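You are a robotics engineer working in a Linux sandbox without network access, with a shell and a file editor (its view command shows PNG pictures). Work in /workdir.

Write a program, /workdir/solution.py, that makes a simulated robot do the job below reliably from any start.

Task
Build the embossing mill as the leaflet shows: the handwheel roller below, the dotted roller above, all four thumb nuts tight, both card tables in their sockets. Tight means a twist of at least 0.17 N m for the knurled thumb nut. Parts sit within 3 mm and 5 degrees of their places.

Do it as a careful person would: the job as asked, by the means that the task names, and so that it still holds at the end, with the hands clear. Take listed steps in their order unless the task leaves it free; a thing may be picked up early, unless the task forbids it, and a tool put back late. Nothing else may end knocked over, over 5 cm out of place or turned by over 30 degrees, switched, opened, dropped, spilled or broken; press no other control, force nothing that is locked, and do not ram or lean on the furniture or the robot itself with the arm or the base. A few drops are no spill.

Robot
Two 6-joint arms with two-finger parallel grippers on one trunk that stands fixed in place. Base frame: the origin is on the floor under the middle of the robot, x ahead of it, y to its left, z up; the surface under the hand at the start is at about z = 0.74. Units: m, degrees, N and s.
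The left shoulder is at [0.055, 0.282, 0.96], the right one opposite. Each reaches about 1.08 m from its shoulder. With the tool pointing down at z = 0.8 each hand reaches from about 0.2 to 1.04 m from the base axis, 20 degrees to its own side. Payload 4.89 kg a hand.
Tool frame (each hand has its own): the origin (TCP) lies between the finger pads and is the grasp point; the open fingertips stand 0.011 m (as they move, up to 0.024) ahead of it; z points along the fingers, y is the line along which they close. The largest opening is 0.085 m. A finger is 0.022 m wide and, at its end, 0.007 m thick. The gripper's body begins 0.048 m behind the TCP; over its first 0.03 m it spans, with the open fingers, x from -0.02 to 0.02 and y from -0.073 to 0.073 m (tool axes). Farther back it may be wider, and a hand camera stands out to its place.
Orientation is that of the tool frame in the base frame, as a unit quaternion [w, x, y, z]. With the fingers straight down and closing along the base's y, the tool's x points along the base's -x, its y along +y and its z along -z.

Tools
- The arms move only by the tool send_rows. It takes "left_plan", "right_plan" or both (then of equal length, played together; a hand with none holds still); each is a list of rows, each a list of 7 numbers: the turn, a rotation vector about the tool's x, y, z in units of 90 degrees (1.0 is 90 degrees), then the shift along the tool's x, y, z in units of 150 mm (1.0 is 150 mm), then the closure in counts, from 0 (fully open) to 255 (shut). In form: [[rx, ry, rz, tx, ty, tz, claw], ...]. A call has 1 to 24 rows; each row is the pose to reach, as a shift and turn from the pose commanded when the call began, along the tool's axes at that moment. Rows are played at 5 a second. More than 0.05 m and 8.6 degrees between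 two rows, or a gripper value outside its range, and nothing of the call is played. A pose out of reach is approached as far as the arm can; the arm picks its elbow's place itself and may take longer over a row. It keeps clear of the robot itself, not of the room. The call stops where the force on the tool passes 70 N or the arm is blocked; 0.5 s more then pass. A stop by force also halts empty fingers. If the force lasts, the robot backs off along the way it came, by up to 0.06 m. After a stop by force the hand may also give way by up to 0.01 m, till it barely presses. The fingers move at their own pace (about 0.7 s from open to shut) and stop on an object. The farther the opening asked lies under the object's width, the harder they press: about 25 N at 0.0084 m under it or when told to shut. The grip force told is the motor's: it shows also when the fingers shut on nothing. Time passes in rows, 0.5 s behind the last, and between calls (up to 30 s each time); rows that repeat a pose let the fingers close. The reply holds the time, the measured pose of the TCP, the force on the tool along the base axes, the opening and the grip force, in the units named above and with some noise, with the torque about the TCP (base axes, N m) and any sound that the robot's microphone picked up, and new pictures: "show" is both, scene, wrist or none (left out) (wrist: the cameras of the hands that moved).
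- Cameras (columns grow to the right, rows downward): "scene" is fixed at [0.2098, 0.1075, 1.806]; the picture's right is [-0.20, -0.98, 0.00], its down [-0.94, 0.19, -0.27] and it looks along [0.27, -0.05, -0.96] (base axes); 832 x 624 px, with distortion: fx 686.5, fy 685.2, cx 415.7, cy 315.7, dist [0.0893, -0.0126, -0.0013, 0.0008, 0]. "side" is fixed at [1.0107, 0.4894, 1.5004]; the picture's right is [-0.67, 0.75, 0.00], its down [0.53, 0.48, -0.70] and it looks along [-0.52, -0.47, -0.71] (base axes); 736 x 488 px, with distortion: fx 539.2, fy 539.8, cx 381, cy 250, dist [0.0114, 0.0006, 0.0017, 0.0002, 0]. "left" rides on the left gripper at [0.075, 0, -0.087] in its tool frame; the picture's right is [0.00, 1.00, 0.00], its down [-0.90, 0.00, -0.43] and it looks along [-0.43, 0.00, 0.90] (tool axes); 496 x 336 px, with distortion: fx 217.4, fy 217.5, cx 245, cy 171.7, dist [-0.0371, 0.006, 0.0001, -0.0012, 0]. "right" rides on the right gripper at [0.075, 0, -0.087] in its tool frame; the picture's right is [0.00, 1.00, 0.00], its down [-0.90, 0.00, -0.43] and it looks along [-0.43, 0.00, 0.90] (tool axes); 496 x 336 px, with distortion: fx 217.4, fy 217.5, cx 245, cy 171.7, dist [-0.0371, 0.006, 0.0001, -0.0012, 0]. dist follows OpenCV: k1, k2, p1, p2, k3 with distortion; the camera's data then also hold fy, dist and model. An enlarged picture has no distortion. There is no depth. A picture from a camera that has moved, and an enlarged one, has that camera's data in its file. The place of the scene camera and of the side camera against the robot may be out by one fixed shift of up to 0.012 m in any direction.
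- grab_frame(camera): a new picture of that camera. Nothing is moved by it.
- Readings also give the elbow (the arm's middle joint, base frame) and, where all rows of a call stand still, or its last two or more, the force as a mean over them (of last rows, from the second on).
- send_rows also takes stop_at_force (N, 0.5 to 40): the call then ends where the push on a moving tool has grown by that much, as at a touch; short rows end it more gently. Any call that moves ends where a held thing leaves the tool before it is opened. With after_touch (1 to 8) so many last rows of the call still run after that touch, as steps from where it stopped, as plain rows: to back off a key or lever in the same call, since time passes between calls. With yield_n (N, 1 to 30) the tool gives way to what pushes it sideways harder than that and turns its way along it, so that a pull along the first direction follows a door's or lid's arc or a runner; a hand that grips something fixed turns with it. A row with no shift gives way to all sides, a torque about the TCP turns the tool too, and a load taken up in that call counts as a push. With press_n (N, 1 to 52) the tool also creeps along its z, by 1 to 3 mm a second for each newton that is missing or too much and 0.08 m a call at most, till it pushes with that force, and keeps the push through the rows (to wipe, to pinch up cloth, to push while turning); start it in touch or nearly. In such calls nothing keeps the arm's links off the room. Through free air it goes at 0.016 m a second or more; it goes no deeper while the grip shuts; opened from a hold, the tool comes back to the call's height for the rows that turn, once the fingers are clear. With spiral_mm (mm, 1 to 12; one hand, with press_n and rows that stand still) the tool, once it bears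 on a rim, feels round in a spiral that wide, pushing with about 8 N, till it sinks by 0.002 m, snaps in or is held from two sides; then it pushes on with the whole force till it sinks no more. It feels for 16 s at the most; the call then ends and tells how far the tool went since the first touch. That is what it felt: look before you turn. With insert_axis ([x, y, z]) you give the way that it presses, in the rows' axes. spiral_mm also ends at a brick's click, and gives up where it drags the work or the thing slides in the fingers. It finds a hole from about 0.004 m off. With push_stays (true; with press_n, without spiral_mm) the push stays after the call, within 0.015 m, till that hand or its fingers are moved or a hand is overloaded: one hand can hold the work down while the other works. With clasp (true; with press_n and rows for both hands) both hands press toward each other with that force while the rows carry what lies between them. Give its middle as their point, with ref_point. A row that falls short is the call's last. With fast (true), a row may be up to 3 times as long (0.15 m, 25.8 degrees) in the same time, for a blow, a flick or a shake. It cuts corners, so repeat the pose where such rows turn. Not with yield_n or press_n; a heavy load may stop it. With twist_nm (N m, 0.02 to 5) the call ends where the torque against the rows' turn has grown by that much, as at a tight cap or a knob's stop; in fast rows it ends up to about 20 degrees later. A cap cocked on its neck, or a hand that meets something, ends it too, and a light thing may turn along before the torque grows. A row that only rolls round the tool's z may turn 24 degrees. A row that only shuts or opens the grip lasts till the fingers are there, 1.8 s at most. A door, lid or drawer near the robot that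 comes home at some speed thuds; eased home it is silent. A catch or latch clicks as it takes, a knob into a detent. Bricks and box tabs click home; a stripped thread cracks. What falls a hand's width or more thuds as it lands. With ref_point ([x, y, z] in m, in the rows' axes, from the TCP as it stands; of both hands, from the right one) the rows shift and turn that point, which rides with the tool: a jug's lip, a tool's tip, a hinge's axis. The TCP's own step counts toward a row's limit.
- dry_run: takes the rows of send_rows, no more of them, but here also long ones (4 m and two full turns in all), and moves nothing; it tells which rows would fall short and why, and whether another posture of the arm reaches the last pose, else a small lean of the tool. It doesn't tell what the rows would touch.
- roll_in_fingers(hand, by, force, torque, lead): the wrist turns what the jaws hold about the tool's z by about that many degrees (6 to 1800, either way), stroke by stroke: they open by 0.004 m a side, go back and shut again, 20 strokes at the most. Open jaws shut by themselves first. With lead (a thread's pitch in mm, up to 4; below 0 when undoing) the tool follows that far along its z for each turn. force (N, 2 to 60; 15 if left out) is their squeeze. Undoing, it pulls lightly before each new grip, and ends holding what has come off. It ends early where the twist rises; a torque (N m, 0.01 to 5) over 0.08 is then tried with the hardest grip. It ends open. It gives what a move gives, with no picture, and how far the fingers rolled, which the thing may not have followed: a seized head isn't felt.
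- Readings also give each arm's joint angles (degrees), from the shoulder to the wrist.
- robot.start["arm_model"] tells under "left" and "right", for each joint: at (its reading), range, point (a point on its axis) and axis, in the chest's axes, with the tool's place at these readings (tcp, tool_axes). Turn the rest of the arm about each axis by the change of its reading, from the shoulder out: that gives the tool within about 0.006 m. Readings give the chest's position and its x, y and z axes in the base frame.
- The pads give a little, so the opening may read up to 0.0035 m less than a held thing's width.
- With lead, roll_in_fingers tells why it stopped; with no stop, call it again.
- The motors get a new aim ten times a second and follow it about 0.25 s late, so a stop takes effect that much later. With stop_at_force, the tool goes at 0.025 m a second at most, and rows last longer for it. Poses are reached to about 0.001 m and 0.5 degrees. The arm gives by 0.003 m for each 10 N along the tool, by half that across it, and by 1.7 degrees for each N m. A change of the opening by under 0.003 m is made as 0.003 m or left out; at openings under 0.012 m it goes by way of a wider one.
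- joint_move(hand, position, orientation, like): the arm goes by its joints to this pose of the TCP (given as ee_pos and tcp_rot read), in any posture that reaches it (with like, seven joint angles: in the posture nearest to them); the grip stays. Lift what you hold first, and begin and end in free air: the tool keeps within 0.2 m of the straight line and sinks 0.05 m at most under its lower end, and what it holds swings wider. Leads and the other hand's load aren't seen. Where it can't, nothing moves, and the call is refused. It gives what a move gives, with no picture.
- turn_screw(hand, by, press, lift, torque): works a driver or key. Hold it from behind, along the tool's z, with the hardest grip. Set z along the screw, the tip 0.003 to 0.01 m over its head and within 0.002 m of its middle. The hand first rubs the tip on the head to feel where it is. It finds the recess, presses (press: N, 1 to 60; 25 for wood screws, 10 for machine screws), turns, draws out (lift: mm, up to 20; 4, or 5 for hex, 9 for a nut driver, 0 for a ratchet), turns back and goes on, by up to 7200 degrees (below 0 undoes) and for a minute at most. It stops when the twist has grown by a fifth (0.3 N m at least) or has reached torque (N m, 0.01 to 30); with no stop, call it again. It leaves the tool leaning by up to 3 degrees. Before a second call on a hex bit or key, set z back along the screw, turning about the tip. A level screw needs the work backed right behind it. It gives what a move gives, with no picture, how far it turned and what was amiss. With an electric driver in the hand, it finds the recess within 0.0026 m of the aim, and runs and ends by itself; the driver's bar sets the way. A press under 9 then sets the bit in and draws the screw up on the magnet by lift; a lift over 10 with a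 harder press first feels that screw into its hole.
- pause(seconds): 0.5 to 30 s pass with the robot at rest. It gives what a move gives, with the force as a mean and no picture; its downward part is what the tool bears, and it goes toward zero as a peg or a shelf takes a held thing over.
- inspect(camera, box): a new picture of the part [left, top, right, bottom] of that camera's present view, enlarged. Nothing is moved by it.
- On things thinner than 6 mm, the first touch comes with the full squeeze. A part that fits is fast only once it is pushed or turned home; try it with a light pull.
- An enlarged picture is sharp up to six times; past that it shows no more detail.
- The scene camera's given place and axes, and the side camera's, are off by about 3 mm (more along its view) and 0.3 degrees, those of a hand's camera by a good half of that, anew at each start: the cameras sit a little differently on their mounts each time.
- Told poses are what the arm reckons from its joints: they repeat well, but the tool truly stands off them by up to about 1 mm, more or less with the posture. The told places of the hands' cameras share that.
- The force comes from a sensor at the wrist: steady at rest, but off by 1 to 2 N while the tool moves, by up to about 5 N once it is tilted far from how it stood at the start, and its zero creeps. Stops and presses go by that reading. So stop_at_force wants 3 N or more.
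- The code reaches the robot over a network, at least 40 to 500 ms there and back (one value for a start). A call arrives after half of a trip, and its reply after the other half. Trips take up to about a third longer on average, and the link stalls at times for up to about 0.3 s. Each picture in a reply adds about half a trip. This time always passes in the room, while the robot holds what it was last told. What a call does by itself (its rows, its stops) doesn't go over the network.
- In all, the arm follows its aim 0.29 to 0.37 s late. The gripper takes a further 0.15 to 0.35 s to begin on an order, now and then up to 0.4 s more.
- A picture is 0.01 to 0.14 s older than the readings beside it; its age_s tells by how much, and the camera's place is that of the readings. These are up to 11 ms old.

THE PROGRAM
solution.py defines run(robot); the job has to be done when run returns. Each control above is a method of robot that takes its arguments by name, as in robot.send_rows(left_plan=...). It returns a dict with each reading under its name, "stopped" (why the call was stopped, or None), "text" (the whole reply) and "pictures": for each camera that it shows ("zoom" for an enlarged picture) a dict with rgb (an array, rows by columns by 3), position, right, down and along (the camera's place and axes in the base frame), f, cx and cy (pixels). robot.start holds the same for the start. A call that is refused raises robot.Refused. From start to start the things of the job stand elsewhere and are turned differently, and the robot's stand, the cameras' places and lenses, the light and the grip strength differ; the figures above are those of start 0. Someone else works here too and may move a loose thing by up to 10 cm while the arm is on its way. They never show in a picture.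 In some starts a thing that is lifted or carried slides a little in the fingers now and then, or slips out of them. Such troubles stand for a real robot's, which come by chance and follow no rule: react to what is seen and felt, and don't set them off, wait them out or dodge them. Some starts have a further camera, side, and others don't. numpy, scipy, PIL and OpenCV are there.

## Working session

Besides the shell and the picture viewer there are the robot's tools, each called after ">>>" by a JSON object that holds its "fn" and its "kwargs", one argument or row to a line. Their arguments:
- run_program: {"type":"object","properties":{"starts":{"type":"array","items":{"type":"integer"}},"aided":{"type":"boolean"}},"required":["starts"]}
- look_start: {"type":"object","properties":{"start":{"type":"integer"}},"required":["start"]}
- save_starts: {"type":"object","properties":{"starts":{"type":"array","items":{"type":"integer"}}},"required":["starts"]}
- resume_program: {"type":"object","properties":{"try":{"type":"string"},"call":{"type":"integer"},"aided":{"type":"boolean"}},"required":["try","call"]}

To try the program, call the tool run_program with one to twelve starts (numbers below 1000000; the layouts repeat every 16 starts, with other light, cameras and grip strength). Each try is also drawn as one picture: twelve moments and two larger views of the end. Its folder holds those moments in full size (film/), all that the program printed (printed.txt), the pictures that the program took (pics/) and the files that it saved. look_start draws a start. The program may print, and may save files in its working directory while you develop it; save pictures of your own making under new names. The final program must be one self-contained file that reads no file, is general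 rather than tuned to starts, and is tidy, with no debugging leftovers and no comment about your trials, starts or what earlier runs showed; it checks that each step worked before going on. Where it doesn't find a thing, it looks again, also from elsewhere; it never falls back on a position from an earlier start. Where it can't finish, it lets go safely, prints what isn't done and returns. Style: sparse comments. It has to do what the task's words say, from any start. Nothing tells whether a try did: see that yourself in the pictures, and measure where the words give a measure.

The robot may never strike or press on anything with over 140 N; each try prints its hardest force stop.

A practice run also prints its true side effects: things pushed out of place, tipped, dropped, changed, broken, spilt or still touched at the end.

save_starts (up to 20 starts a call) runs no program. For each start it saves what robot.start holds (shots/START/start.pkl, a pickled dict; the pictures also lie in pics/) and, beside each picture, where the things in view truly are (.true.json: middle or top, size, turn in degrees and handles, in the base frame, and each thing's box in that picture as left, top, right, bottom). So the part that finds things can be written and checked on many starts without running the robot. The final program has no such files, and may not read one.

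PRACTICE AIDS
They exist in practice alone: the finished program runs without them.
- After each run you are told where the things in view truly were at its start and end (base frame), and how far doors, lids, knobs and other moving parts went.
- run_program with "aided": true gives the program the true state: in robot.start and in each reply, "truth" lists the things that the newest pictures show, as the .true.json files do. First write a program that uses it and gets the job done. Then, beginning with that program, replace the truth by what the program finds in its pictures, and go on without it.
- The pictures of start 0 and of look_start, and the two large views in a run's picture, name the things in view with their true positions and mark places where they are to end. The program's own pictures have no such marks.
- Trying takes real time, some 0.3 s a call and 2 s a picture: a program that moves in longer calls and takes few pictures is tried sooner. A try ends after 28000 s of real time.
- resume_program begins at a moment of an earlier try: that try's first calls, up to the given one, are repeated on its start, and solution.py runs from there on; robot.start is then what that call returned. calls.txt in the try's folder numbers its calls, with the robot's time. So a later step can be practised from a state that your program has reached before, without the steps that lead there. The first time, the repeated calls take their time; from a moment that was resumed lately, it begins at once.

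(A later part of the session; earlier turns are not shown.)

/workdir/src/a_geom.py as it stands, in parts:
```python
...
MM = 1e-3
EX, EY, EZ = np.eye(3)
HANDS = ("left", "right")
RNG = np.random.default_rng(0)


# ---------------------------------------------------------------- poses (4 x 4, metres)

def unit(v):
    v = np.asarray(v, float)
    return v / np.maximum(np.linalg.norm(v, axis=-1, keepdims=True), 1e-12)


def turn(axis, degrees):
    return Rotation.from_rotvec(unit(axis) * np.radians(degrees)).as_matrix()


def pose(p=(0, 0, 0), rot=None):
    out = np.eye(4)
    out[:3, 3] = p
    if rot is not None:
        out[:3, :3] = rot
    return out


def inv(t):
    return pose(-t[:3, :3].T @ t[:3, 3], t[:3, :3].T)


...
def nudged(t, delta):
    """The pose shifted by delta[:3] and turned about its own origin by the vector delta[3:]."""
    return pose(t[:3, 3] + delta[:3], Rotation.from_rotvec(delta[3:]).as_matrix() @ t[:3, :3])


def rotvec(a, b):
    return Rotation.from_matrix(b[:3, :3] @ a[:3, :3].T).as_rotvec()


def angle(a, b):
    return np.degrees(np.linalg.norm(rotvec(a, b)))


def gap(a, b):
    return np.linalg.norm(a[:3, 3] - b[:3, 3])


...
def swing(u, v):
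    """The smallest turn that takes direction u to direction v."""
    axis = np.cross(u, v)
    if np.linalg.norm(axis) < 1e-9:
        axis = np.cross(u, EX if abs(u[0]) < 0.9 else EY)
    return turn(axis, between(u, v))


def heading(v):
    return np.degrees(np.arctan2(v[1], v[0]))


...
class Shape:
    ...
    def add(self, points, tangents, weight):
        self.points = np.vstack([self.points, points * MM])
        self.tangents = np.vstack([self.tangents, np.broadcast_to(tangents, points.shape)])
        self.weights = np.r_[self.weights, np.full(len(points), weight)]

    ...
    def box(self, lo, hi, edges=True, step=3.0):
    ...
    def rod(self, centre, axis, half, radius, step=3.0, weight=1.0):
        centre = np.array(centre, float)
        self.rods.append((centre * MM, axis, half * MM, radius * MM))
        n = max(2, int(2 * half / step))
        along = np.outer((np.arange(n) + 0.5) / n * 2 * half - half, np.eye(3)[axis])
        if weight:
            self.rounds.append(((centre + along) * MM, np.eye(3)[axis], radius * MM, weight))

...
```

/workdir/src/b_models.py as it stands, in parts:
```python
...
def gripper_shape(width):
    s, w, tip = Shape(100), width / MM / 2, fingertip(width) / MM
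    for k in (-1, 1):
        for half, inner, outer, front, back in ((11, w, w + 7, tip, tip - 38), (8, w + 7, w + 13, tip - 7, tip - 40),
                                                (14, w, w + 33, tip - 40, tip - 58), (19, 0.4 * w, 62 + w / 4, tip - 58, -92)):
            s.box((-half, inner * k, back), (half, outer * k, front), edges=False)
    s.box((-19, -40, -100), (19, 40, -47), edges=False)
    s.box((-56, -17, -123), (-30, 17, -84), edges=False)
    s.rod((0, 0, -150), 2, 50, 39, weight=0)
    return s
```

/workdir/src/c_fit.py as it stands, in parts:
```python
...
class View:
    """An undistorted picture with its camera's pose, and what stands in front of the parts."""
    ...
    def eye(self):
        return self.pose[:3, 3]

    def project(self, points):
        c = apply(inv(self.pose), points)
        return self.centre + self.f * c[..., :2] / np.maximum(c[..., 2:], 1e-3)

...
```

```bash
cd /workdir && cat > src/e_arm.py <<'E'


# ---------------------------------------------------------------- cameras and arms

class Trouble(Exception):
    """A step didn't work."""


class Camera:
    def __init__(self, robot, name):
        self.robot, self.name = robot, name
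        self.wide, self.mount = View(robot.start["pictures"][name]), np.eye(4)

    def picture(self, points):
        """An enlarged picture that holds these points, as far as the camera sees them."""
        pixels = self.wide.project(points)
        lo = np.clip(pixels.min(0), 0, self.wide.size - 16)
        hi = np.clip(pixels.max(0), lo + 16, self.wide.size)
        reply = self.robot.inspect(camera=self.name, box=[int(v) for v in (*lo, *hi)])
        return View(reply["pictures"]["zoom"], self.mount)


class Arm(Camera):
    def __init__(self, robot, hand):
        super().__init__(robot, hand)
        self.reply, self.opening, self.side = robot.start, WIDEST, 1 if hand == "left" else -1
        self.shoulder = np.add(robot.start["arm_model"][hand]["point"][0], robot.start["chest position"])
        self.lens = inv(self.at) @ self.wide.pose

    def read(self, name):
        return self.reply[f"{self.name}_{name}"]

    @property
    def at(self):
        return pose(self.read("ee_pos"), Rotation.from_quat(np.roll(self.read("tcp_rot"), -1)).as_matrix())

    def picture(self, points):
        self.wide.pose = self.at @ self.lens
        view = super().picture(points)
        view.covers = [(gripper_shape(self.read("width")), self.at, MM)]
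        return view

    def posture(self, tool):
        """The last joint's angle, the stretch of the arm, and the middles of the wrist's housings."""
        x, _, z, p = tool[:3].T
        centre = p - HAND_LENGTH * z
        out = centre - self.shoulder
        bearing = np.arctan2(out[1], out[0]) + self.side * np.arcsin(min(WRIST_ASIDE / np.hypot(*out[:2]), 1))
        across = np.array([-np.sin(bearing), np.cos(bearing), 0])
        ahead = unit(np.cross(z, across))
        behind = centre - WRIST_AHEAD * ahead
        forearm = behind + self.side * WRIST_ASIDE * across
        roll = np.degrees(np.arctan2(np.cross(x, ahead) @ z, -x @ ahead))
        stretch = np.cross(across, EZ) @ (forearm - self.shoulder), np.linalg.norm(forearm - self.shoulder)
        return roll, stretch, np.array([centre + 0.07 * z, centre, behind, forearm])

    def reaches(self, tool):
        roll, (ahead, length), _ = self.posture(tool)
        return abs(roll) < 160 and ahead > 0.12 and length < 0.79

    def path(self, a, b, step):
        """Poses from a to b, turning the way round that the last joint allows."""
        lean = swing(a[:3, 2], b[:3, 2])
        wanted = self.posture(b)[0] - self.posture(a)[0]
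        twist = (heading((lean @ a[:3, :3]).T @ b[:3, 0]) - wanted + 180) % 360 - 180 + wanted
        lean = Rotation.from_matrix(lean).as_rotvec()
        n = int(max(gap(a, b) / step, np.hypot(twist, np.degrees(np.linalg.norm(lean))) / 8)) + 1
        return [nudged(a @ pose(rot=turn(EZ, twist * t)), np.r_[b[:3, 3] - a[:3, 3], lean] * t)
                for t in np.arange(1, n + 1) / n]

    def send(self, way, **guard):
        """Plays the poses as rows. Tells whether a touch ended the move."""
        start, claw = self.at, int(round(255 * (1 - self.opening / WIDEST)))
        for first in range(0, len(way), 20):
            steps = [inv(start) @ t for t in way[first:first + 20]]
            rows = [[*map(float, np.r_[rotvec(np.eye(4), d) * 2 / np.pi, d[:3, 3] / 0.15]), claw] for d in steps]
            self.reply, start = self.robot.send_rows(**{self.name + "_plan": rows}, **guard), start @ steps[-1]
            if self.reply["stopped"]:
                if "as much as was asked" in self.reply["stopped"]:
                    return True
                raise Trouble(self.reply["stopped"])
        return False

    def move(self, *stops, step=0.04, **guard):
        way = [self.at]
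        for stop in stops:
            way += self.path(way[-1], stop, step)
        touched = self.send(way[1:] + way[-1:], **guard)
        if not guard and (gap(self.at, way[-1]) > 8 * MM or angle(self.at, way[-1]) > 4):
            raise Trouble(f"the {self.name} arm fell short")
        return touched

    def jaws(self, opening):
        self.opening = float(np.clip(opening, 0, WIDEST))
        self.send([self.at])
E
python3 - <<'E'
s=open('/workdir/src/a_geom.py').read()
s=s.replace('RNG = np.random.default_rng(0)\n','''RNG = np.random.default_rng(0)
DOWN = np.diag([-1.0, 1.0, -1.0])
WIDEST, HAND_LENGTH, WRIST_AHEAD, WRIST_ASIDE = 0.085, 0.242, 0.1, 0.133
''')
open('/workdir/src/a_geom.py','w').write(s)
s=open('/workdir/src/b_models.py').read()
s=s.replace('''    s.rod((0, 0, -150), 2, 50, 39, weight=0)''','''    s.box((30, -17, -120), (93, 17, -83), edges=False)
    s.rod((0, 0, -150), 2, 50, 39, weight=0)''')
open('/workdir/src/b_models.py','w').write(s)
E
cat > tmp/ex6.py <<'E'
import pickle,time,itertools
np.set_printoptions(precision=3,suppress=True,linewidth=200)
def lookpose(arm,P,yaw,pitch,dist):
    R=turn(EZ,yaw)@turn(EY,-(pitch-12))@DOWN; v=turn(EZ,yaw)@turn(EY,-pitch)@-EZ
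    return pose(np.array(P)-v*dist-R@arm.lens[:3,3],R)
def cube(P,r): return P+r*np.array(list(itertools.product((-1,1),repeat=3)))
def pack(v): return dict(position=v.told[:3,3],right=v.told[:3,0],down=v.told[:3,1],along=v.told[:3,2],f=v.f,cx=v.centre[0]+.5,cy=v.centre[1]+.5,rgb=v.rgb)
def run(robot):
    A={h:Arm(robot,h) for h in HANDS}; out={}; cam=Camera(robot,'scene')
    b=np.array([t for t in robot.start['truth'] if t['name']=='mill base'][0]['centre'])-[0,0,.047]
    out['start']=robot.start['pictures']['scene']; out['full']=robot.inspect(camera='scene',box=[0,0,832,624])['pictures']['zoom']
    park={'left':pose((0.76,b[1]+0.42,1.10),DOWN),'right':pose((0.76,b[1]-0.38,1.10),DOWN)}
    for h,a in A.items(): a.move(park[h]); print(a.read('joint angles'),a.posture(a.at)[:2])
    o=robot.grab_frame(camera='scene'); out['scene']=o['pictures']['scene']
    T={}
    for t in list(robot.start['truth'])+list(o['truth']): T[(t['name'],tuple(t['centre']))]=t
    T=list(T.values()); out['truth']=T
    out['sbase']=pack(cam.picture(cube(b+[0,0,.04],np.array([.08,.1,.05]))))
    for i,(x,y) in enumerate(itertools.product((-.17,.06),(-.36,-.12,.12,.36))):
        out[f's{i}']=pack(cam.picture(cube(b+[x,y,.01],np.array([.13,.135,0]))))
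    C=b+[0,0,.036]
    try:
      for h,a in A.items():
        for i,(yaw,pitch,d) in enumerate([(-85,40,.25),(-85,0,.24),(0,45,.25),(85,40,.25),(85,0,.24)]):
            a.move(lookpose(a,C,yaw,pitch,d)); out[f'{h}{i}']=pack(a.picture(cube(C+[0,0,.01],np.array([.064,.088,.04])))); print(a.read('joint angles'),a.posture(a.at)[:2])
        mine=[t for t in T if t['name'] not in('mill base','grey work board','embossing mill leaflet') and (t['centre'][1]>b[1])==(h=='left')]
        for t in sorted(mine,key=lambda t:abs(t['centre'][1]-b[1])):
            P=np.array(t['centre']); s=max(t['size']); d=.25
            for yaw in ((0,) if P[0]<b[0]+.06 else ())+(50*a.side,90*a.side,135*a.side):
                L=[lookpose(a,P,yaw,pitch,d) for pitch in(-5,30)]
                if all(a.reaches(l) and a.posture(l)[2][:,1].min()>b[1]-.57 for l in L): break
            else: continue
            for j,l in enumerate(L):
                a.move(l); v=a.picture(cube(P,np.array([1,1,0])*(s/2+.02))); z=pack(v); z['thing']=t; z['hand']=h; z['tool']=a.at; out[f'look{T.index(t)}_{j}']=z
                print(t['name'],yaw,a.read('joint angles'),a.posture(a.at)[:2])
        for i,y in enumerate((.1,.3)):
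            a.move(lookpose(a,b+[-.06,y*a.side,0],0,0,.38))
            for j,x in enumerate((-.17,.06)):
                z=pack(a.picture(cube(b+[x,y*a.side,0],np.array([.13,.18,0])))); z['tool']=a.at; out[f'sweep{h}{i}{j}']=z
        a.move(park[h])
    except (Trouble,robot.Refused) as e: print('TROUBLE',e)
    pickle.dump(out,open('views.pkl','wb'))
    a=A['left']
    for p in ((.2,.42,.77),(.25,.42,.77),(.3,.42,.77),(.22,.25,.77),(.2,.1,.77),(.7,-.3,.77),(.3,-.35,.77),(.85,-.1,.77)):
        d=inv(a.at)@pose(p,DOWN); r=robot.dry_run(left_plan=[[0,0,0,*map(float,d[:3,3]/.15),0]]); print(p,a.posture(pose(p,DOWN))[1],r['text'][:300].replace('\n',' | '))
E
cat src/a_geom.py src/b_models.py src/c_fit.py src/e_arm.py tmp/ex6.py > solution.py; python3 -c "import solution"
```

```text
(no output)
```

>>> {"fn": "run_program", "kwargs": {
  "starts": [25,19],
  "aided": true
}}

```text
start 25: the program ran to its end; ended at 155 s after 111 calls; force stops 0; side effects: none; picture: runs/008_start25/film.png
truly, at the start (base frame, m): lower bearing block middle [0.387, 0.298, 0.759], turned 26.0 degrees; lower bearing block middle [0.528, -0.256, 0.759], turned 85.0 degrees; spacer block middle [0.236, 0.146, 0.753], turned -4.0 degrees; spacer block middle [0.452, -0.227, 0.762], turned -13.0 degrees; bearing cap middle [0.516, 0.163, 0.757], turned 17.0 degrees; bearing cap middle [0.27, -0.226, 0.757], turned 162.0 degrees; handwheel roller middle [0.337, -0.141, 0.775], turned -90.0 degrees; dotted roller middle [0.337, 0.105, 0.775], turned -90.0 degrees; card table middle [0.58, 0.346, 0.772], turned 93.0 degrees; card table middle [0.565, -0.354, 0.772], turned 126.0 degrees; knurled thumb nut middle [0.6, 0.252, 0.746], turned 178.0 degrees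; knurled thumb nut middle [0.48, 0.256, 0.755], turned -26.0 degrees; knurled thumb nut middle [0.372, -0.343, 0.755], turned -32.0 degrees; knurled thumb nut middle [0.57, -0.049, 0.755], turned 0.0 degrees; embossing mill leaflet middle [0.748, -0.027, 0.873], turned -83.0 degrees; mill base middle [0.482, -0.01, 0.796], turned -90.0 degrees
truly, at the end (base frame, m): lower bearing block middle [0.387, 0.298, 0.759], turned 26.0 degrees; lower bearing block middle [0.528, -0.256, 0.759], turned 85.0 degrees; spacer block middle [0.236, 0.146, 0.753], turned -4.0 degrees; spacer block middle [0.452, -0.227, 0.762], turned -13.0 degrees; bearing cap middle [0.516, 0.163, 0.757], turned 17.0 degrees; bearing cap middle [0.27, -0.226, 0.757], turned 162.0 degrees; handwheel roller middle [0.337, -0.141, 0.775], turned -90.0 degrees; dotted roller middle [0.337, 0.105, 0.775], turned -90.0 degrees; card table middle [0.58, 0.346, 0.772], turned 93.0 degrees; card table middle [0.565, -0.354, 0.772], turned 126.0 degrees; knurled thumb nut middle [0.6, 0.252, 0.746], turned 178.0 degrees; knurled thumb nut middle [0.48, 0.256, 0.755], turned -26.0 degrees; knurled thumb nut middle [0.372, -0.343, 0.755], turned -32.0 degrees; knurled thumb nut middle [0.57, -0.049, 0.755], turned 0.0 degrees
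666106), (np.float64(0.2825338957795371), np.float64(0.34384375372782106)))
knurled thumb nut -50 [4.6, -21.3, 0.0, 147.8, 137.2, 104.5, 53.3] (np.float64(53.51647405595709), (np.float64(0.1610135688431778), np.float64(0.22894783738399863)))
card table -50 [-16.7, 19.6, 0.0, 99.3, 104.0, 80.9, 32.0] (np.float64(32.10243548483252), (np.float64(0.4864046392624175), np.float64(0.5301009033538373)))
card table -50 [1.5, 5.3, 0.0, 123.4, 140.3, 104.2, 50.1] (np.float64(50.20327437882407), (np.float64(0.3452119209493306), np.float64(0.3882544937350357)))
(0.2, 0.42, 0.77) (np.float64(-0.0559658087391173), np.float64(0.07625884701346758)) left hand would fall short: row 1 (row 1: the arm would meet the robot's body; short by 0.122 m and 0.0 degrees; no clear posture reaches the last pose from here; it does with the tool turned by [0.0, 15.0, 0.0] degrees about the base axes)
(0.25, 0.42, 0.77) (np.float64(0.035827132782813284), np.float64(0.06298272337266252)) left hand would fall short: row 1 (row 1: the arm would meet the robot's body; short by 0.08 m and 0.0 degrees; another posture of the arm reaches the last pose)
(0.3, 0.42, 0.77) (np.float64(0.09989749873372598), np.float64(0.11252888630593827)) left hand would fall short: row 1 (row 1: the arm would meet the robot's body; short by 0.036 m and 0.0 degrees; another posture of the arm reaches the last pose)
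(0.22, 0.25, 0.77) (np.float64(0.09194533075852612), np.float64(0.10553285672384105)) left hand would fall short: row 1 (row 1: the arm would meet the robot's body; short by 0.067 m and 0.0 degrees; another posture of the arm reaches the last pose)
(0.2, 0.1, 0.77) (np.float64(0.22301549498437376), np.float64(0.2289522897966413)) every row is in reach
(0.7, -0.3, 0.77) (np.float64(0.854169277434565), np.float64(0.8557385082565158)) left hand would fall short: row 1 (row 1: joint 3 at its end (1 is at the shoulder); short by 0.06 m and 0.0 degrees; no clear posture reaches the last pose from here; it does with the tool turned by [-21.0, -21.0, 0.0] degrees about the base axes)
(0.3, -0.35, 0.77) (np.float64(0.6955243616634251), np.float64(0.6974506274047755)) every row is in reach
(0.85, -0.1, 0.77) (np.float64(0.836466235376375), np.float64(0.8380686146877981)) left hand would fall short: row 1 (row 1: joint 3 at its end (1 is at the shoulder); short by 0.033 m and 0.0 degrees; no clear posture reaches the last pose from here; it does with the tool turned by [0.0, -30.0, 0.0] degrees about the base axes)

start 19: the program ran to its end; ended at 132 s after 111 calls; force stops 0; side effects: none; picture: runs/008_start19/film.png
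truly, at the start (base frame, m): lower bearing block middle [0.605, 0.331, 0.759], turned -13.0 degrees; lower bearing block middle [0.679, -0.209, 0.759], turned 77.0 degrees; spacer block middle [0.516, 0.014, 0.762], turned -56.0 degrees; spacer block middle [0.776, -0.286, 0.762], turned 15.0 degrees; bearing cap middle [0.672, 0.213, 0.757], turned -65.0 degrees; bearing cap middle [0.747, -0.12, 0.757], turned 124.0 degrees; handwheel roller middle [0.49, -0.15, 0.767], turned 99.0 degrees; dotted roller middle [0.537, 0.155, 0.775], turned -90.0 degrees; card table middle [0.732, 0.354, 0.772], turned -92.0 degrees; card table middle [0.653, -0.299, 0.772], turned 165.0 degrees; knurled thumb nut middle [0.556, 0.272, 0.755], turned -95.0 degrees; knurled thumb nut middle [0.718, 0.266, 0.755], turned -178.0 degrees; knurled thumb nut middle [0.557, -0.243, 0.755], turned 96.0 degrees; knurled thumb nut middle [0.592, -0.065, 0.755], turned -100.0 degrees; grey work board middle [0.622, 0.04, 0.759], turned -90.0 degrees; mill base middle [0.682, 0.04, 0.796], turned -90.0 degrees
truly, at the end (base frame, m): lower bearing block middle [0.605, 0.331, 0.759], turned -13.0 degrees; lower bearing block middle [0.679, -0.209, 0.759], turned 77.0 degrees; spacer block middle [0.516, 0.014, 0.762], turned -56.0 degrees; spacer block middle [0.776, -0.286, 0.762], turned 15.0 degrees; bearing cap middle [0.672, 0.213, 0.757], turned -65.0 degrees; bearing cap middle [0.747, -0.12, 0.757], turned 124.0 degrees; handwheel roller middle [0.49, -0.15, 0.767], turned 99.0 degrees; dotted roller middle [0.537, 0.155, 0.775], turned -90.0 degrees; card table middle [0.732, 0.354, 0.772], turned -92.0 degrees; card table middle [0.653, -0.299, 0.772], turned 165.0 degrees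; knurled thumb nut middle [0.556, 0.272, 0.755], turned -95.0 degrees; knurled thumb nut middle [0.718, 0.266, 0.755], turned -178.0 degrees; knurled thumb nut middle [0.557, -0.243, 0.755], turned 96.0 degrees; knurled thumb nut middle [0.592, -0.065, 0.755], turned -100.0 degrees
6082313264554), (np.float64(0.6985108626151911), np.float64(0.72571729538902)))
spacer block -50 [6.8, 32.6, 0.0, 85.9, 128.6, 105.2, 55.3] (np.float64(55.47704298555931), (np.float64(0.5735581817238599), np.float64(0.5986801990248305)))
card table 0 [-1.0, 38.1, 0.0, 69.6, 90.5, 90.1, -0.8] (np.float64(-0.6745734044312521), (np.float64(0.6355850064558576), np.float64(0.6712277557633465)))
card table 0 [-1.5, 12.2, 0.0, 117.1, 147.5, 89.8, -1.5] (np.float64(-1.2723675729880104), (np.float64(0.39360264408044016), np.float64(0.42755792145361643)))
(0.2, 0.42, 0.77) (np.float64(-0.05660587597381405), np.float64(0.07679736450401684)) left hand would fall short: row 1 (row 1: the arm would meet the robot's body; short by 0.121 m and 0.0 degrees; no clear posture reaches the last pose from here; it does with the tool turned by [0.0, 15.0, 0.0] degrees about the base axes)
(0.25, 0.42, 0.77) (np.float64(0.03554722424306591), np.float64(0.06290639992390933)) left hand would fall short: row 1 (row 1: the arm would meet the robot's body; short by 0.081 m and 0.0 degrees; another posture of the arm reaches the last pose)
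(0.3, 0.42, 0.77) (np.float64(0.09965733144565465), np.float64(0.11236188726996835)) left hand would fall short: row 1 (row 1: the arm would meet the robot's body; short by 0.036 m and 0.0 degrees; another posture of the arm reaches the last pose)
(0.22, 0.25, 0.77) (np.float64(0.09160127870136983), np.float64(0.10528249740448806)) left hand would fall short: row 1 (row 1: the arm would meet the robot's body; short by 0.071 m and 0.0 degrees; another posture of the arm reaches the last pose)
(0.2, 0.1, 0.77) (np.float64(0.22273061521956664), np.float64(0.22869747912053306)) every row is in reach
(0.7, -0.3, 0.77) (np.float64(0.8538841910840119), np.float64(0.8554600059518841)) left hand would fall short: row 1 (row 1: joint 3 at its end (1 is at the shoulder); short by 0.06 m and 0.0 degrees; no clear posture reaches the last pose from here; it does with the tool turned by [-21.0, -21.0, 0.0] degrees about the base axes)
(0.3, -0.35, 0.77) (np.float64(0.6952704257043638), np.float64(0.6972048299166661)) every row is in reach
(0.85, -0.1, 0.77) (np.float64(0.8361864397650717), np.float64(0.837795543105229)) left hand would fall short: row 1 (row 1: joint 3 at its end (1 is at the shoulder); short by 0.034 m and 0.0 degrees; no clear posture reaches the last pose from here; it does with the tool turned by [0.0, -30.0, 0.0] degrees about the base axes)
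```

```bash
cd /workdir && sed -i 's/ahead > 0.12 and/ahead > 0.16 and/' src/e_arm.py && python3 - <<'E'
s=open('tmp/ex6.py').read()
s=s[:s.index("    a=A['left']")]
import re
s=s.replace("; print(a.read('joint angles'),a.posture(a.at)[:2])","").replace("                print(t['name'],yaw,a.read('joint angles'),a.posture(a.at)[:2])\n","")
open('tmp/ex6.py','w').write(s)
E
cat src/a_geom.py src/b_models.py src/c_fit.py src/e_arm.py tmp/ex6.py > solution.py; python3 -c "import solution"
```

```text
(no output)
```

>>> {"fn": "run_program", "kwargs": {
  "starts": [32,34,36,37,39,40,42,43,44,45,46,38],
  "aided": true
}}

```text
start 32: the program ran to its end; ended at 141 s after 103 calls; force stops 0; side effects: none; picture: runs/009_start32/film.png
truly, at the start (base frame, m): lower bearing block middle [0.677, 0.022, 0.759], turned 172.0 degrees; lower bearing block middle [0.54, -0.353, 0.756], turned 112.0 degrees; spacer block middle [0.593, 0.213, 0.762], turned -64.0 degrees; spacer block middle [0.387, 0.04, 0.762], turned 85.0 degrees; bearing cap middle [0.539, 0.379, 0.757], turned 54.0 degrees; bearing cap middle [0.453, -0.225, 0.757], turned 71.0 degrees; handwheel roller middle [0.437, -0.091, 0.775], turned -90.0 degrees; dotted roller middle [0.437, 0.155, 0.775], turned -90.0 degrees; card table middle [0.623, 0.417, 0.772], turned -85.0 degrees; card table middle [0.636, -0.257, 0.772], turned -93.0 degrees; knurled thumb nut middle [0.567, 0.298, 0.755], turned -166.0 degrees; knurled thumb nut middle [0.683, 0.276, 0.755], turned 77.0 degrees; knurled thumb nut middle [0.51, 0.192, 0.755], turned -136.0 degrees; knurled thumb nut middle [0.694, -0.207, 0.751], turned 165.0 degrees; embossing mill leaflet middle [0.851, 0.039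, 0.873], turned -83.0 degrees; mill base middle [0.582, 0.04, 0.796], turned -90.0 degrees
truly, at the end (base frame, m): lower bearing block middle [0.677, 0.022, 0.759], turned 172.0 degrees; lower bearing block middle [0.54, -0.353, 0.756], turned 112.0 degrees; spacer block middle [0.593, 0.213, 0.762], turned -64.0 degrees; spacer block middle [0.387, 0.04, 0.762], turned 85.0 degrees; bearing cap middle [0.539, 0.379, 0.757], turned 54.0 degrees; bearing cap middle [0.453, -0.225, 0.757], turned 71.0 degrees; handwheel roller middle [0.437, -0.091, 0.775], turned -90.0 degrees; dotted roller middle [0.437, 0.155, 0.775], turned -90.0 degrees; card table middle [0.623, 0.417, 0.772], turned -85.0 degrees; card table middle [0.636, -0.257, 0.772], turned -93.0 degrees; knurled thumb nut middle [0.567, 0.298, 0.755], turned -166.0 degrees; knurled thumb nut middle [0.683, 0.276, 0.755], turned 77.0 degrees; knurled thumb nut middle [0.51, 0.192, 0.755], turned -136.0 degrees; knurled thumb nut middle [0.694, -0.207, 0.751], turned 165.0 degrees

start 34: the program ran to its end; ended at 108 s after 99 calls; force stops 0; side effects: none; picture: runs/009_start34/film.png
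truly, at the start (base frame, m): lower bearing block middle [0.677, 0.386, 0.759], turned -165.0 degrees; lower bearing block middle [0.621, -0.141, 0.759], turned 9.0 degrees; spacer block middle [0.332, 0.149, 0.75], turned -3.0 degrees; spacer block middle [0.559, 0.166, 0.762], turned -77.0 degrees; bearing cap middle [0.562, 0.281, 0.757], turned -98.0 degrees; bearing cap middle [0.467, -0.272, 0.757], turned 52.0 degrees; handwheel roller middle [0.374, -0.179, 0.767], turned -78.0 degrees; dotted roller middle [0.437, 0.155, 0.775], turned -90.0 degrees; card table middle [0.502, 0.359, 0.772], turned 12.0 degrees; card table middle [0.575, -0.319, 0.772], turned 96.0 degrees; knurled thumb nut middle [0.472, 0.262, 0.755], turned 8.0 degrees; knurled thumb nut middle [0.484, 0.085, 0.755], turned 41.0 degrees; knurled thumb nut middle [0.662, -0.35, 0.749], turned 116.0 degrees; knurled thumb nut middle [0.396, 0.051, 0.755], turned 19.0 degrees; mill base middle [0.582, 0.04, 0.796], turned -90.0 degrees; embossing mill leaflet middle [0.835, 0.003, 0.873], turned -88.0 degrees
truly, at the end (base frame, m): lower bearing block middle [0.677, 0.386, 0.759], turned -165.0 degrees; lower bearing block middle [0.621, -0.141, 0.759], turned 9.0 degrees; spacer block middle [0.332, 0.149, 0.75], turned -3.0 degrees; spacer block middle [0.559, 0.166, 0.762], turned -77.0 degrees; bearing cap middle [0.562, 0.281, 0.757], turned -98.0 degrees; bearing cap middle [0.467, -0.272, 0.757], turned 52.0 degrees; handwheel roller middle [0.374, -0.179, 0.767], turned -78.0 degrees; dotted roller middle [0.437, 0.155, 0.775], turned -90.0 degrees; card table middle [0.502, 0.359, 0.772], turned 12.0 degrees; card table middle [0.575, -0.319, 0.772], turned 96.0 degrees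; knurled thumb nut middle [0.472, 0.262, 0.755], turned 8.0 degrees; knurled thumb nut middle [0.484, 0.085, 0.755], turned 41.0 degrees; knurled thumb nut middle [0.662, -0.35, 0.749], turned 116.0 degrees; knurled thumb nut middle [0.396, 0.051, 0.755], turned 19.0 degrees; embossing mill leaflet middle [0.835, 0.003, 0.873], turned -88.0 degrees

start 36: the program ran to its end; ended at 137 s after 103 calls; force stops 0; side effects: none; picture: runs/009_start36/film.png
truly, at the start (base frame, m): lower bearing block middle [0.393, 0.32, 0.759], turned -64.0 degrees; lower bearing block middle [0.511, -0.248, 0.759], turned 8.0 degrees; spacer block middle [0.502, 0.452, 0.75], turned 83.0 degrees; spacer block middle [0.477, -0.127, 0.762], turned -166.0 degrees; bearing cap middle [0.326, 0.205, 0.757], turned 168.0 degrees; bearing cap middle [0.445, -0.305, 0.757], turned 10.0 degrees; handwheel roller middle [0.331, 0.02, 0.767], turned 87.0 degrees; dotted roller middle [0.387, 0.155, 0.775], turned -90.0 degrees; card table middle [0.499, 0.271, 0.772], turned 60.0 degrees; card table middle [0.33, -0.194, 0.772], turned -1.0 degrees; knurled thumb nut middle [0.428, 0.127, 0.755], turned -120.0 degrees; knurled thumb nut middle [0.647, 0.386, 0.749], turned 7.0 degrees; knurled thumb nut middle [0.632, -0.245, 0.755], turned -158.0 degrees; knurled thumb nut middle [0.418, -0.071, 0.755], turned 30.0 degrees; mill base middle [0.532, 0.04, 0.796], turned -90.0 degrees; embossing mill leaflet middle [0.797, 0.006, 0.873], turned -79.0 degrees
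truly, at the end (base frame, m): lower bearing block middle [0.393, 0.32, 0.759], turned -64.0 degrees; lower bearing block middle [0.511, -0.248, 0.759], turned 8.0 degrees; spacer block middle [0.502, 0.452, 0.75], turned 83.0 degrees; spacer block middle [0.477, -0.127, 0.762], turned -166.0 degrees; bearing cap middle [0.326, 0.205, 0.757], turned 168.0 degrees; bearing cap middle [0.445, -0.305, 0.757], turned 10.0 degrees; handwheel roller middle [0.331, 0.02, 0.767], turned 87.0 degrees; dotted roller middle [0.387, 0.155, 0.775], turned -90.0 degrees; card table middle [0.499, 0.271, 0.772], turned 60.0 degrees; card table middle [0.33, -0.194, 0.772], turned -1.0 degrees; knurled thumb nut middle [0.428, 0.127, 0.755], turned -120.0 degrees; knurled thumb nut middle [0.647, 0.386, 0.749], turned 7.0 degrees; knurled thumb nut middle [0.632, -0.245, 0.755], turned -158.0 degrees; knurled thumb nut middle [0.418, -0.071, 0.755], turned 30.0 degrees; embossing mill leaflet middle [0.797, 0.006, 0.873], turned -79.0 degrees

start 37: the program ran to its end; ended at 112 s after 103 calls; force stops 0; side effects: none; picture: runs/009_start37/film.png
truly, at the start (base frame, m): lower bearing block middle [0.627, 0.248, 0.759], turned 77.0 degrees; lower bearing block middle [0.481, -0.237, 0.759], turned -41.0 degrees; spacer block middle [0.552, 0.185, 0.762], turned -90.0 degrees; spacer block middle [0.636, -0.369, 0.75], turned 75.0 degrees; bearing cap middle [0.483, -0.067, 0.757], turned 179.0 degrees; bearing cap middle [0.585, -0.203, 0.757], turned -21.0 degrees; handwheel roller middle [0.437, -0.091, 0.775], turned -90.0 degrees; dotted roller middle [0.437, 0.155, 0.775], turned -90.0 degrees; card table middle [0.589, 0.386, 0.772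], turned 173.0 degrees; card table middle [0.555, -0.317, 0.772], turned 88.0 degrees; knurled thumb nut middle [0.389, 0.1, 0.755], turned 11.0 degrees; knurled thumb nut middle [0.483, 0.376, 0.755], turned 162.0 degrees; knurled thumb nut middle [0.673, -0.205, 0.755], turned 90.0 degrees; knurled thumb nut middle [0.385, -0.013, 0.755], turned -26.0 degrees; mill base middle [0.582, 0.04, 0.796], turned -90.0 degrees; grey work board middle [0.522, 0.04, 0.759], turned -90.0 degrees
truly, at the end (base frame, m): lower bearing block middle [0.627, 0.248, 0.759], turned 77.0 degrees; lower bearing block middle [0.481, -0.237, 0.759], turned -41.0 degrees; spacer block middle [0.552, 0.185, 0.762], turned -90.0 degrees; spacer block middle [0.636, -0.369, 0.75], turned 75.0 degrees; bearing cap middle [0.483, -0.067, 0.757], turned 179.0 degrees; bearing cap middle [0.585, -0.203, 0.757], turned -21.0 degrees; handwheel roller middle [0.437, -0.091, 0.775], turned -90.0 degrees; dotted roller middle [0.437, 0.155, 0.775], turned -90.0 degrees; card table middle [0.589, 0.386, 0.772], turned 173.0 degrees; card table middle [0.555, -0.317, 0.772], turned 88.0 degrees; knurled thumb nut middle [0.389, 0.1, 0.755], turned 11.0 degrees; knurled thumb nut middle [0.483, 0.376, 0.755], turned 162.0 degrees; knurled thumb nut middle [0.673, -0.205, 0.755], turned 90.0 degrees; knurled thumb nut middle [0.385, -0.013, 0.755], turned -26.0 degrees; embossing mill leaflet middle [0.837, 0.122, 0.873], turned -82.0 degrees

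start 39: the program ran to its end; ended at 110 s after 103 calls; force stops 0; side effects: none; picture: runs/009_start39/film.png
truly, at the start (base frame, m): lower bearing block middle [0.552, 0.183, 0.759], turned -99.0 degrees; lower bearing block middle [0.698, -0.227, 0.757], turned 78.0 degrees; spacer block middle [0.358, 0.103, 0.762], turned -118.0 degrees; spacer block middle [0.659, -0.295, 0.762], turned -109.0 degrees; bearing cap middle [0.355, 0.197, 0.756], turned 123.0 degrees; bearing cap middle [0.519, -0.126, 0.757], turned -90.0 degrees; handwheel roller middle [0.437, -0.091, 0.775], turned -90.0 degrees; dotted roller middle [0.437, 0.155, 0.775], turned -90.0 degrees; card table middle [0.574, 0.356, 0.772], turned -45.0 degrees; card table middle [0.537, -0.318, 0.772], turned 131.0 degrees; knurled thumb nut middle [0.439, 0.293, 0.755], turned -23.0 degrees; knurled thumb nut middle [0.686, 0.409, 0.755], turned 126.0 degrees; knurled thumb nut middle [0.623, -0.085, 0.755], turned 2.0 degrees; knurled thumb nut middle [0.482, 0.094, 0.755], turned 92.0 degrees; mill base middle [0.582, 0.04, 0.796], turned -90.0 degrees; grey work board middle [0.522, 0.04, 0.759], turned -90.0 degrees
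truly, at the end (base frame, m): lower bearing block middle [0.552, 0.183, 0.759], turned -99.0 degrees; lower bearing block middle [0.698, -0.227, 0.757], turned 78.0 degrees; spacer block middle [0.358, 0.103, 0.762], turned -118.0 degrees; spacer block middle [0.659, -0.295, 0.762], turned -109.0 degrees; bearing cap middle [0.355, 0.197, 0.756], turned 123.0 degrees; bearing cap middle [0.519, -0.126, 0.757], turned -90.0 degrees; handwheel roller middle [0.437, -0.091, 0.775], turned -90.0 degrees; dotted roller middle [0.437, 0.155, 0.775], turned -90.0 degrees; card table middle [0.574, 0.356, 0.772], turned -45.0 degrees; card table middle [0.537, -0.318, 0.772], turned 131.0 degrees; knurled thumb nut middle [0.439, 0.293, 0.755], turned -23.0 degrees; knurled thumb nut middle [0.686, 0.409, 0.755], turned 126.0 degrees; knurled thumb nut middle [0.623, -0.085, 0.755], turned 2.0 degrees; knurled thumb nut middle [0.482, 0.094, 0.755], turned 92.0 degrees

start 40: the program ran to its end; ended at 122 s after 103 calls; force stops 0; side effects: none; picture: runs/009_start40/film.png
truly, at the start (base frame, m): lower bearing block middle [0.332, 0.101, 0.759], turned 1.0 degrees; lower bearing block middle [0.488, -0.351, 0.75], turned -91.0 degrees; spacer block middle [0.528, 0.401, 0.762], turned 17.0 degrees; spacer block middle [0.618, -0.109, 0.762], turned -174.0 degrees; bearing cap middle [0.652, 0.357, 0.754], turned 139.0 degrees; bearing cap middle [0.459, -0.246, 0.757], turned -166.0 degrees; handwheel roller middle [0.329, -0.134, 0.767], turned -77.0 degrees; dotted roller middle [0.387, 0.155, 0.775], turned -90.0 degrees; card table middle [0.505, 0.282, 0.772], turned 107.0 degrees; card table middle [0.604, -0.282, 0.772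], turned 104.0 degrees; knurled thumb nut middle [0.441, 0.184, 0.755], turned -46.0 degrees; knurled thumb nut middle [0.337, 0.202, 0.755], turned 129.0 degrees; knurled thumb nut middle [0.413, 0.044, 0.755], turned -39.0 degrees; knurled thumb nut middle [0.542, -0.215, 0.755], turned -81.0 degrees; mill base middle [0.532, 0.04, 0.796], turned -90.0 degrees; grey work board middle [0.472, 0.04, 0.759], turned -90.0 degrees
truly, at the end (base frame, m): lower bearing block middle [0.332, 0.101, 0.759], turned 1.0 degrees; lower bearing block middle [0.488, -0.351, 0.75], turned -91.0 degrees; spacer block middle [0.528, 0.401, 0.762], turned 17.0 degrees; spacer block middle [0.618, -0.109, 0.762], turned -174.0 degrees; bearing cap middle [0.652, 0.357, 0.754], turned 139.0 degrees; bearing cap middle [0.459, -0.246, 0.757], turned -166.0 degrees; handwheel roller middle [0.329, -0.134, 0.767], turned -77.0 degrees; dotted roller middle [0.387, 0.155, 0.775], turned -90.0 degrees; card table middle [0.505, 0.282, 0.772], turned 107.0 degrees; card table middle [0.604, -0.282, 0.772], turned 104.0 degrees; knurled thumb nut middle [0.441, 0.184, 0.755], turned -46.0 degrees; knurled thumb nut middle [0.337, 0.202, 0.755], turned 129.0 degrees; knurled thumb nut middle [0.413, 0.044, 0.755], turned -39.0 degrees; knurled thumb nut middle [0.542, -0.215, 0.755], turned -81.0 degrees; embossing mill leaflet middle [0.789, -0.037, 0.873], turned -88.0 degrees

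start 42: the program ran to its end; ended at 112 s after 103 calls; force stops 0; side effects: none; picture: runs/009_start42/film.png
truly, at the start (base frame, m): lower bearing block middle [0.252, 0.135, 0.758], turned -135.0 degrees; lower bearing block middle [0.41, -0.21, 0.759], turned -2.0 degrees; spacer block middle [0.351, 0.303, 0.762], turned 68.0 degrees; spacer block middle [0.253, -0.135, 0.762], turned -49.0 degrees; bearing cap middle [0.577, 0.281, 0.757], turned -82.0 degrees; bearing cap middle [0.482, -0.166, 0.757], turned -63.0 degrees; handwheel roller middle [0.337, -0.091, 0.775], turned -90.0 degrees; dotted roller middle [0.337, 0.155, 0.775], turned -90.0 degrees; card table middle [0.564, 0.388, 0.772], turned -18.0 degrees; card table middle [0.526, -0.353, 0.77], turned -52.0 degrees; knurled thumb nut middle [0.444, -0.076, 0.755], turned 97.0 degrees; knurled thumb nut middle [0.406, 0.225, 0.755], turned -92.0 degrees; knurled thumb nut middle [0.343, -0.251, 0.755], turned -57.0 degrees; knurled thumb nut middle [0.382, 0.082, 0.755], turned -98.0 degrees; embossing mill leaflet middle [0.706, -0.021, 0.873], turned -92.0 degrees; mill base middle [0.482, 0.04, 0.796], turned -90.0 degrees
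truly, at the end (base frame, m): lower bearing block middle [0.252, 0.135, 0.758], turned -135.0 degrees; lower bearing block middle [0.41, -0.21, 0.759], turned -2.0 degrees; spacer block middle [0.351, 0.303, 0.762], turned 68.0 degrees; spacer block middle [0.253, -0.135, 0.762], turned -49.0 degrees; bearing cap middle [0.577, 0.281, 0.757], turned -82.0 degrees; bearing cap middle [0.482, -0.166, 0.757], turned -63.0 degrees; handwheel roller middle [0.337, -0.091, 0.775], turned -90.0 degrees; dotted roller middle [0.337, 0.155, 0.775], turned -90.0 degrees; card table middle [0.564, 0.388, 0.772], turned -18.0 degrees; card table middle [0.526, -0.353, 0.77], turned -52.0 degrees; knurled thumb nut middle [0.444, -0.076, 0.755], turned 97.0 degrees; knurled thumb nut middle [0.406, 0.225, 0.755], turned -92.0 degrees; knurled thumb nut middle [0.343, -0.251, 0.755], turned -57.0 degrees; knurled thumb nut middle [0.382, 0.082, 0.755], turned -98.0 degrees; embossing mill leaflet middle [0.706, -0.021, 0.873], turned -92.0 degrees

start 43: the program ran to its end; ended at 142 s after 103 calls; force stops 0; side effects: none; picture: runs/009_start43/film.png
truly, at the start (base frame, m): lower bearing block middle [0.452, 0.295, 0.759], turned -90.0 degrees; lower bearing block middle [0.456, -0.324, 0.759], turned -174.0 degrees; spacer block middle [0.554, 0.244, 0.762], turned -135.0 degrees; spacer block middle [0.489, -0.179, 0.762], turned -41.0 degrees; bearing cap middle [0.376, 0.343, 0.757], turned -15.0 degrees; bearing cap middle [0.36, -0.239, 0.757], turned 93.0 degrees; handwheel roller middle [0.337, -0.091, 0.775], turned -90.0 degrees; dotted roller middle [0.337, 0.155, 0.775], turned -90.0 degrees; card table middle [0.512, 0.412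, 0.772], turned 116.0 degrees; card table middle [0.604, -0.294, 0.769], turned 147.0 degrees; knurled thumb nut middle [0.469, 0.25, 0.755], turned 39.0 degrees; knurled thumb nut middle [0.281, 0.118, 0.755], turned -129.0 degrees; knurled thumb nut middle [0.325, 0.043, 0.755], turned -2.0 degrees; knurled thumb nut middle [0.265, -0.069, 0.755], turned 176.0 degrees; embossing mill leaflet middle [0.728, 0.112, 0.873], turned -87.0 degrees; mill base middle [0.482, 0.04, 0.796], turned -90.0 degrees
truly, at the end (base frame, m): lower bearing block middle [0.452, 0.295, 0.759], turned -90.0 degrees; lower bearing block middle [0.456, -0.324, 0.759], turned -174.0 degrees; spacer block middle [0.554, 0.244, 0.762], turned -135.0 degrees; spacer block middle [0.489, -0.179, 0.762], turned -41.0 degrees; bearing cap middle [0.376, 0.343, 0.757], turned -15.0 degrees; bearing cap middle [0.36, -0.239, 0.757], turned 93.0 degrees; handwheel roller middle [0.337, -0.091, 0.775], turned -90.0 degrees; dotted roller middle [0.337, 0.155, 0.775], turned -90.0 degrees; card table middle [0.512, 0.412, 0.772], turned 116.0 degrees; card table middle [0.604, -0.294, 0.769], turned 147.0 degrees; knurled thumb nut middle [0.469, 0.25, 0.755], turned 39.0 degrees; knurled thumb nut middle [0.281, 0.118, 0.755], turned -129.0 degrees; knurled thumb nut middle [0.325, 0.043, 0.755], turned -2.0 degrees; knurled thumb nut middle [0.265, -0.069, 0.755], turned 176.0 degrees; embossing mill leaflet middle [0.728, 0.112, 0.873], turned -87.0 degrees

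start 44: the program ran to its end; ended at 108 s after 103 calls; force stops 0; side effects: none; picture: runs/009_start44/film.png
truly, at the start (base frame, m): lower bearing block middle [0.571, 0.205, 0.759], turned -179.0 degrees; lower bearing block middle [0.46, -0.18, 0.759], turned 173.0 degrees; spacer block middle [0.275, -0.017, 0.75], turned 9.0 degrees; spacer block middle [0.515, -0.188, 0.762], turned 26.0 degrees; bearing cap middle [0.502, 0.24, 0.757], turned -90.0 degrees; bearing cap middle [0.436, -0.284, 0.757], turned 104.0 degrees; handwheel roller middle [0.33, 0.199, 0.767], turned 90.0 degrees; dotted roller middle [0.387, 0.155, 0.775], turned -90.0 degrees; card table middle [0.6, 0.353, 0.772], turned -117.0 degrees; card table middle [0.328, -0.154, 0.772], turned -44.0 degrees; knurled thumb nut middle [0.446, 0.336, 0.755], turned -37.0 degrees; knurled thumb nut middle [0.43, 0.23, 0.755], turned 150.0 degrees; knurled thumb nut middle [0.387, -0.041, 0.755], turned 91.0 degrees; knurled thumb nut middle [0.632, -0.234, 0.755], turned -96.0 degrees; embossing mill leaflet middle [0.772, 0.106, 0.873], turned -87.0 degrees; mill base middle [0.532, 0.04, 0.796], turned -90.0 degrees
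truly, at the end (base frame, m): lower bearing block middle [0.571, 0.205, 0.759], turned -179.0 degrees; lower bearing block middle [0.46, -0.18, 0.759], turned 173.0 degrees; spacer block middle [0.275, -0.017, 0.75], turned 9.0 degrees; spacer block middle [0.515, -0.188, 0.762], turned 26.0 degrees; bearing cap middle [0.502, 0.24, 0.757], turned -90.0 degrees; bearing cap middle [0.436, -0.284, 0.757], turned 104.0 degrees; handwheel roller middle [0.33, 0.199, 0.767], turned 90.0 degrees; dotted roller middle [0.387, 0.155, 0.775], turned -90.0 degrees; card table middle [0.6, 0.353, 0.772], turned -117.0 degrees; card table middle [0.328, -0.154, 0.772], turned -44.0 degrees; knurled thumb nut middle [0.446, 0.336, 0.755], turned -37.0 degrees; knurled thumb nut middle [0.43, 0.23, 0.755], turned 150.0 degrees; knurled thumb nut middle [0.387, -0.041, 0.755], turned 91.0 degrees; knurled thumb nut middle [0.632, -0.234, 0.755], turned -96.0 degrees

start 45: the program ran to its end; ended at 115 s after 103 calls; force stops 0; side effects: none; picture: runs/009_start45/film.png
truly, at the start (base frame, m): lower bearing block middle [0.782, 0.309, 0.759], turned -100.0 degrees; lower bearing block middle [0.543, -0.249, 0.759], turned -131.0 degrees; spacer block middle [0.55, 0.348, 0.762], turned 178.0 degrees; spacer block middle [0.692, 0.157, 0.762], turned 90.0 degrees; bearing cap middle [0.48, 0.245, 0.757], turned -167.0 degrees; bearing cap middle [0.635, -0.186, 0.757], turned -142.0 degrees; handwheel roller middle [0.537, -0.091, 0.775], turned -90.0 degrees; dotted roller middle [0.537, 0.155, 0.775], turned -90.0 degrees; card table middle [0.77, 0.429, 0.771], turned -102.0 degrees; card table middle [0.61, -0.383, 0.76], turned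 -31.0 degrees; knurled thumb nut middle [0.779, 0.167, 0.755], turned -73.0 degrees; knurled thumb nut middle [0.659, 0.434, 0.746], turned 117.0 degrees; knurled thumb nut middle [0.778, 0.008, 0.755], turned -93.0 degrees; knurled thumb nut middle [0.446, -0.122, 0.751], turned 93.0 degrees; grey work board middle [0.622, 0.04, 0.759], turned -90.0 degrees; mill base middle [0.682, 0.04, 0.796], turned -90.0 degrees
truly, at the end (base frame, m): lower bearing block middle [0.782, 0.309, 0.759], turned -100.0 degrees; lower bearing block middle [0.543, -0.249, 0.759], turned -131.0 degrees; spacer block middle [0.55, 0.348, 0.762], turned 178.0 degrees; spacer block middle [0.692, 0.157, 0.762], turned 90.0 degrees; bearing cap middle [0.48, 0.245, 0.757], turned -167.0 degrees; bearing cap middle [0.635, -0.186, 0.757], turned -142.0 degrees; handwheel roller middle [0.537, -0.091, 0.775], turned -90.0 degrees; dotted roller middle [0.537, 0.155, 0.775], turned -90.0 degrees; card table middle [0.77, 0.429, 0.771], turned -102.0 degrees; card table middle [0.61, -0.383, 0.76], turned -31.0 degrees; knurled thumb nut middle [0.779, 0.167, 0.755], turned -73.0 degrees; knurled thumb nut middle [0.659, 0.434, 0.746], turned 117.0 degrees; knurled thumb nut middle [0.778, 0.008, 0.755], turned -93.0 degrees; knurled thumb nut middle [0.446, -0.122, 0.751], turned 93.0 degrees; embossing mill leaflet middle [0.915, -0.041, 0.873], turned -91.0 degrees

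start 46: the program ran to its end; ended at 166 s after 103 calls; force stops 0; side effects: none; picture: runs/009_start46/film.png
truly, at the start (base frame, m): lower bearing block middle [0.412, 0.274, 0.759], turned 86.0 degrees; lower bearing block middle [0.365, -0.268, 0.759], turned -146.0 degrees; spacer block middle [0.51, 0.201, 0.762], turned -52.0 degrees; spacer block middle [0.429, -0.123, 0.762], turned -46.0 degrees; bearing cap middle [0.463, 0.448, 0.75], turned -149.0 degrees; bearing cap middle [0.338, 0.049, 0.757], turned -88.0 degrees; handwheel roller middle [0.337, -0.091, 0.775], turned -90.0 degrees; dotted roller middle [0.337, 0.155, 0.775], turned -90.0 degrees; card table middle [0.497, 0.365, 0.772], turned 0.0 degrees; card table middle [0.489, -0.261, 0.772], turned 36.0 degrees; knurled thumb nut middle [0.601, 0.362, 0.746], turned -136.0 degrees; knurled thumb nut middle [0.38, 0.352, 0.755], turned -45.0 degrees; knurled thumb nut middle [0.381, 0.135, 0.755], turned -136.0 degrees; knurled thumb nut middle [0.577, -0.126, 0.755], turned -115.0 degrees; mill base middle [0.482, 0.04, 0.796], turned -90.0 degrees; embossing mill leaflet middle [0.744, 0.062, 0.873], turned -88.0 degrees
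truly, at the end (base frame, m): lower bearing block middle [0.412, 0.274, 0.759], turned 86.0 degrees; lower bearing block middle [0.365, -0.268, 0.759], turned -146.0 degrees; spacer block middle [0.51, 0.201, 0.762], turned -52.0 degrees; spacer block middle [0.429, -0.123, 0.762], turned -46.0 degrees; bearing cap middle [0.463, 0.448, 0.75], turned -149.0 degrees; bearing cap middle [0.338, 0.049, 0.757], turned -88.0 degrees; handwheel roller middle [0.337, -0.091, 0.775], turned -90.0 degrees; dotted roller middle [0.337, 0.155, 0.775], turned -90.0 degrees; card table middle [0.497, 0.365, 0.772], turned 0.0 degrees; card table middle [0.489, -0.261, 0.772], turned 36.0 degrees; knurled thumb nut middle [0.601, 0.362, 0.746], turned -136.0 degrees; knurled thumb nut middle [0.38, 0.352, 0.755], turned -45.0 degrees; knurled thumb nut middle [0.381, 0.135, 0.755], turned -136.0 degrees; knurled thumb nut middle [0.577, -0.126, 0.755], turned -115.0 degrees

start 38: the program ran to its end; ended at 124 s after 103 calls; force stops 0; side effects: none; picture: runs/009_start38/film.png
truly, at the start (base frame, m): lower bearing block middle [0.479, 0.205, 0.759], turned 4.0 degrees; lower bearing block middle [0.619, -0.216, 0.759], turned 116.0 degrees; spacer block middle [0.693, 0.307, 0.761], turned -98.0 degrees; spacer block middle [0.594, -0.353, 0.76], turned -44.0 degrees; bearing cap middle [0.385, 0.157, 0.757], turned -1.0 degrees; bearing cap middle [0.536, -0.119, 0.757], turned -147.0 degrees; handwheel roller middle [0.437, -0.091, 0.775], turned -90.0 degrees; dotted roller middle [0.437, 0.155, 0.775], turned -90.0 degrees; card table middle [0.559, 0.437, 0.769], turned -112.0 degrees; card table middle [0.471, -0.263, 0.772],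 turned 161.0 degrees; knurled thumb nut middle [0.391, 0.049, 0.755], turned -89.0 degrees; knurled thumb nut middle [0.677, 0.079, 0.755], turned -56.0 degrees; knurled thumb nut middle [0.361, -0.037, 0.755], turned -119.0 degrees; knurled thumb nut middle [0.699, -0.236, 0.746], turned 45.0 degrees; mill base middle [0.582, 0.04, 0.796], turned -90.0 degrees; grey work board middle [0.522, 0.04, 0.759], turned -90.0 degrees
truly, at the end (base frame, m): lower bearing block middle [0.479, 0.205, 0.759], turned 4.0 degrees; lower bearing block middle [0.619, -0.216, 0.759], turned 116.0 degrees; spacer block middle [0.693, 0.307, 0.761], turned -98.0 degrees; spacer block middle [0.594, -0.353, 0.76], turned -44.0 degrees; bearing cap middle [0.385, 0.157, 0.757], turned -1.0 degrees; bearing cap middle [0.536, -0.119, 0.757], turned -147.0 degrees; handwheel roller middle [0.437, -0.091, 0.775], turned -90.0 degrees; dotted roller middle [0.437, 0.155, 0.775], turned -90.0 degrees; card table middle [0.559, 0.437, 0.769], turned -112.0 degrees; card table middle [0.471, -0.263, 0.772], turned 161.0 degrees; knurled thumb nut middle [0.391, 0.049, 0.755], turned -89.0 degrees; knurled thumb nut middle [0.677, 0.079, 0.755], turned -56.0 degrees; knurled thumb nut middle [0.361, -0.037, 0.755], turned -119.0 degrees; knurled thumb nut middle [0.699, -0.236, 0.746], turned 45.0 degrees
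```

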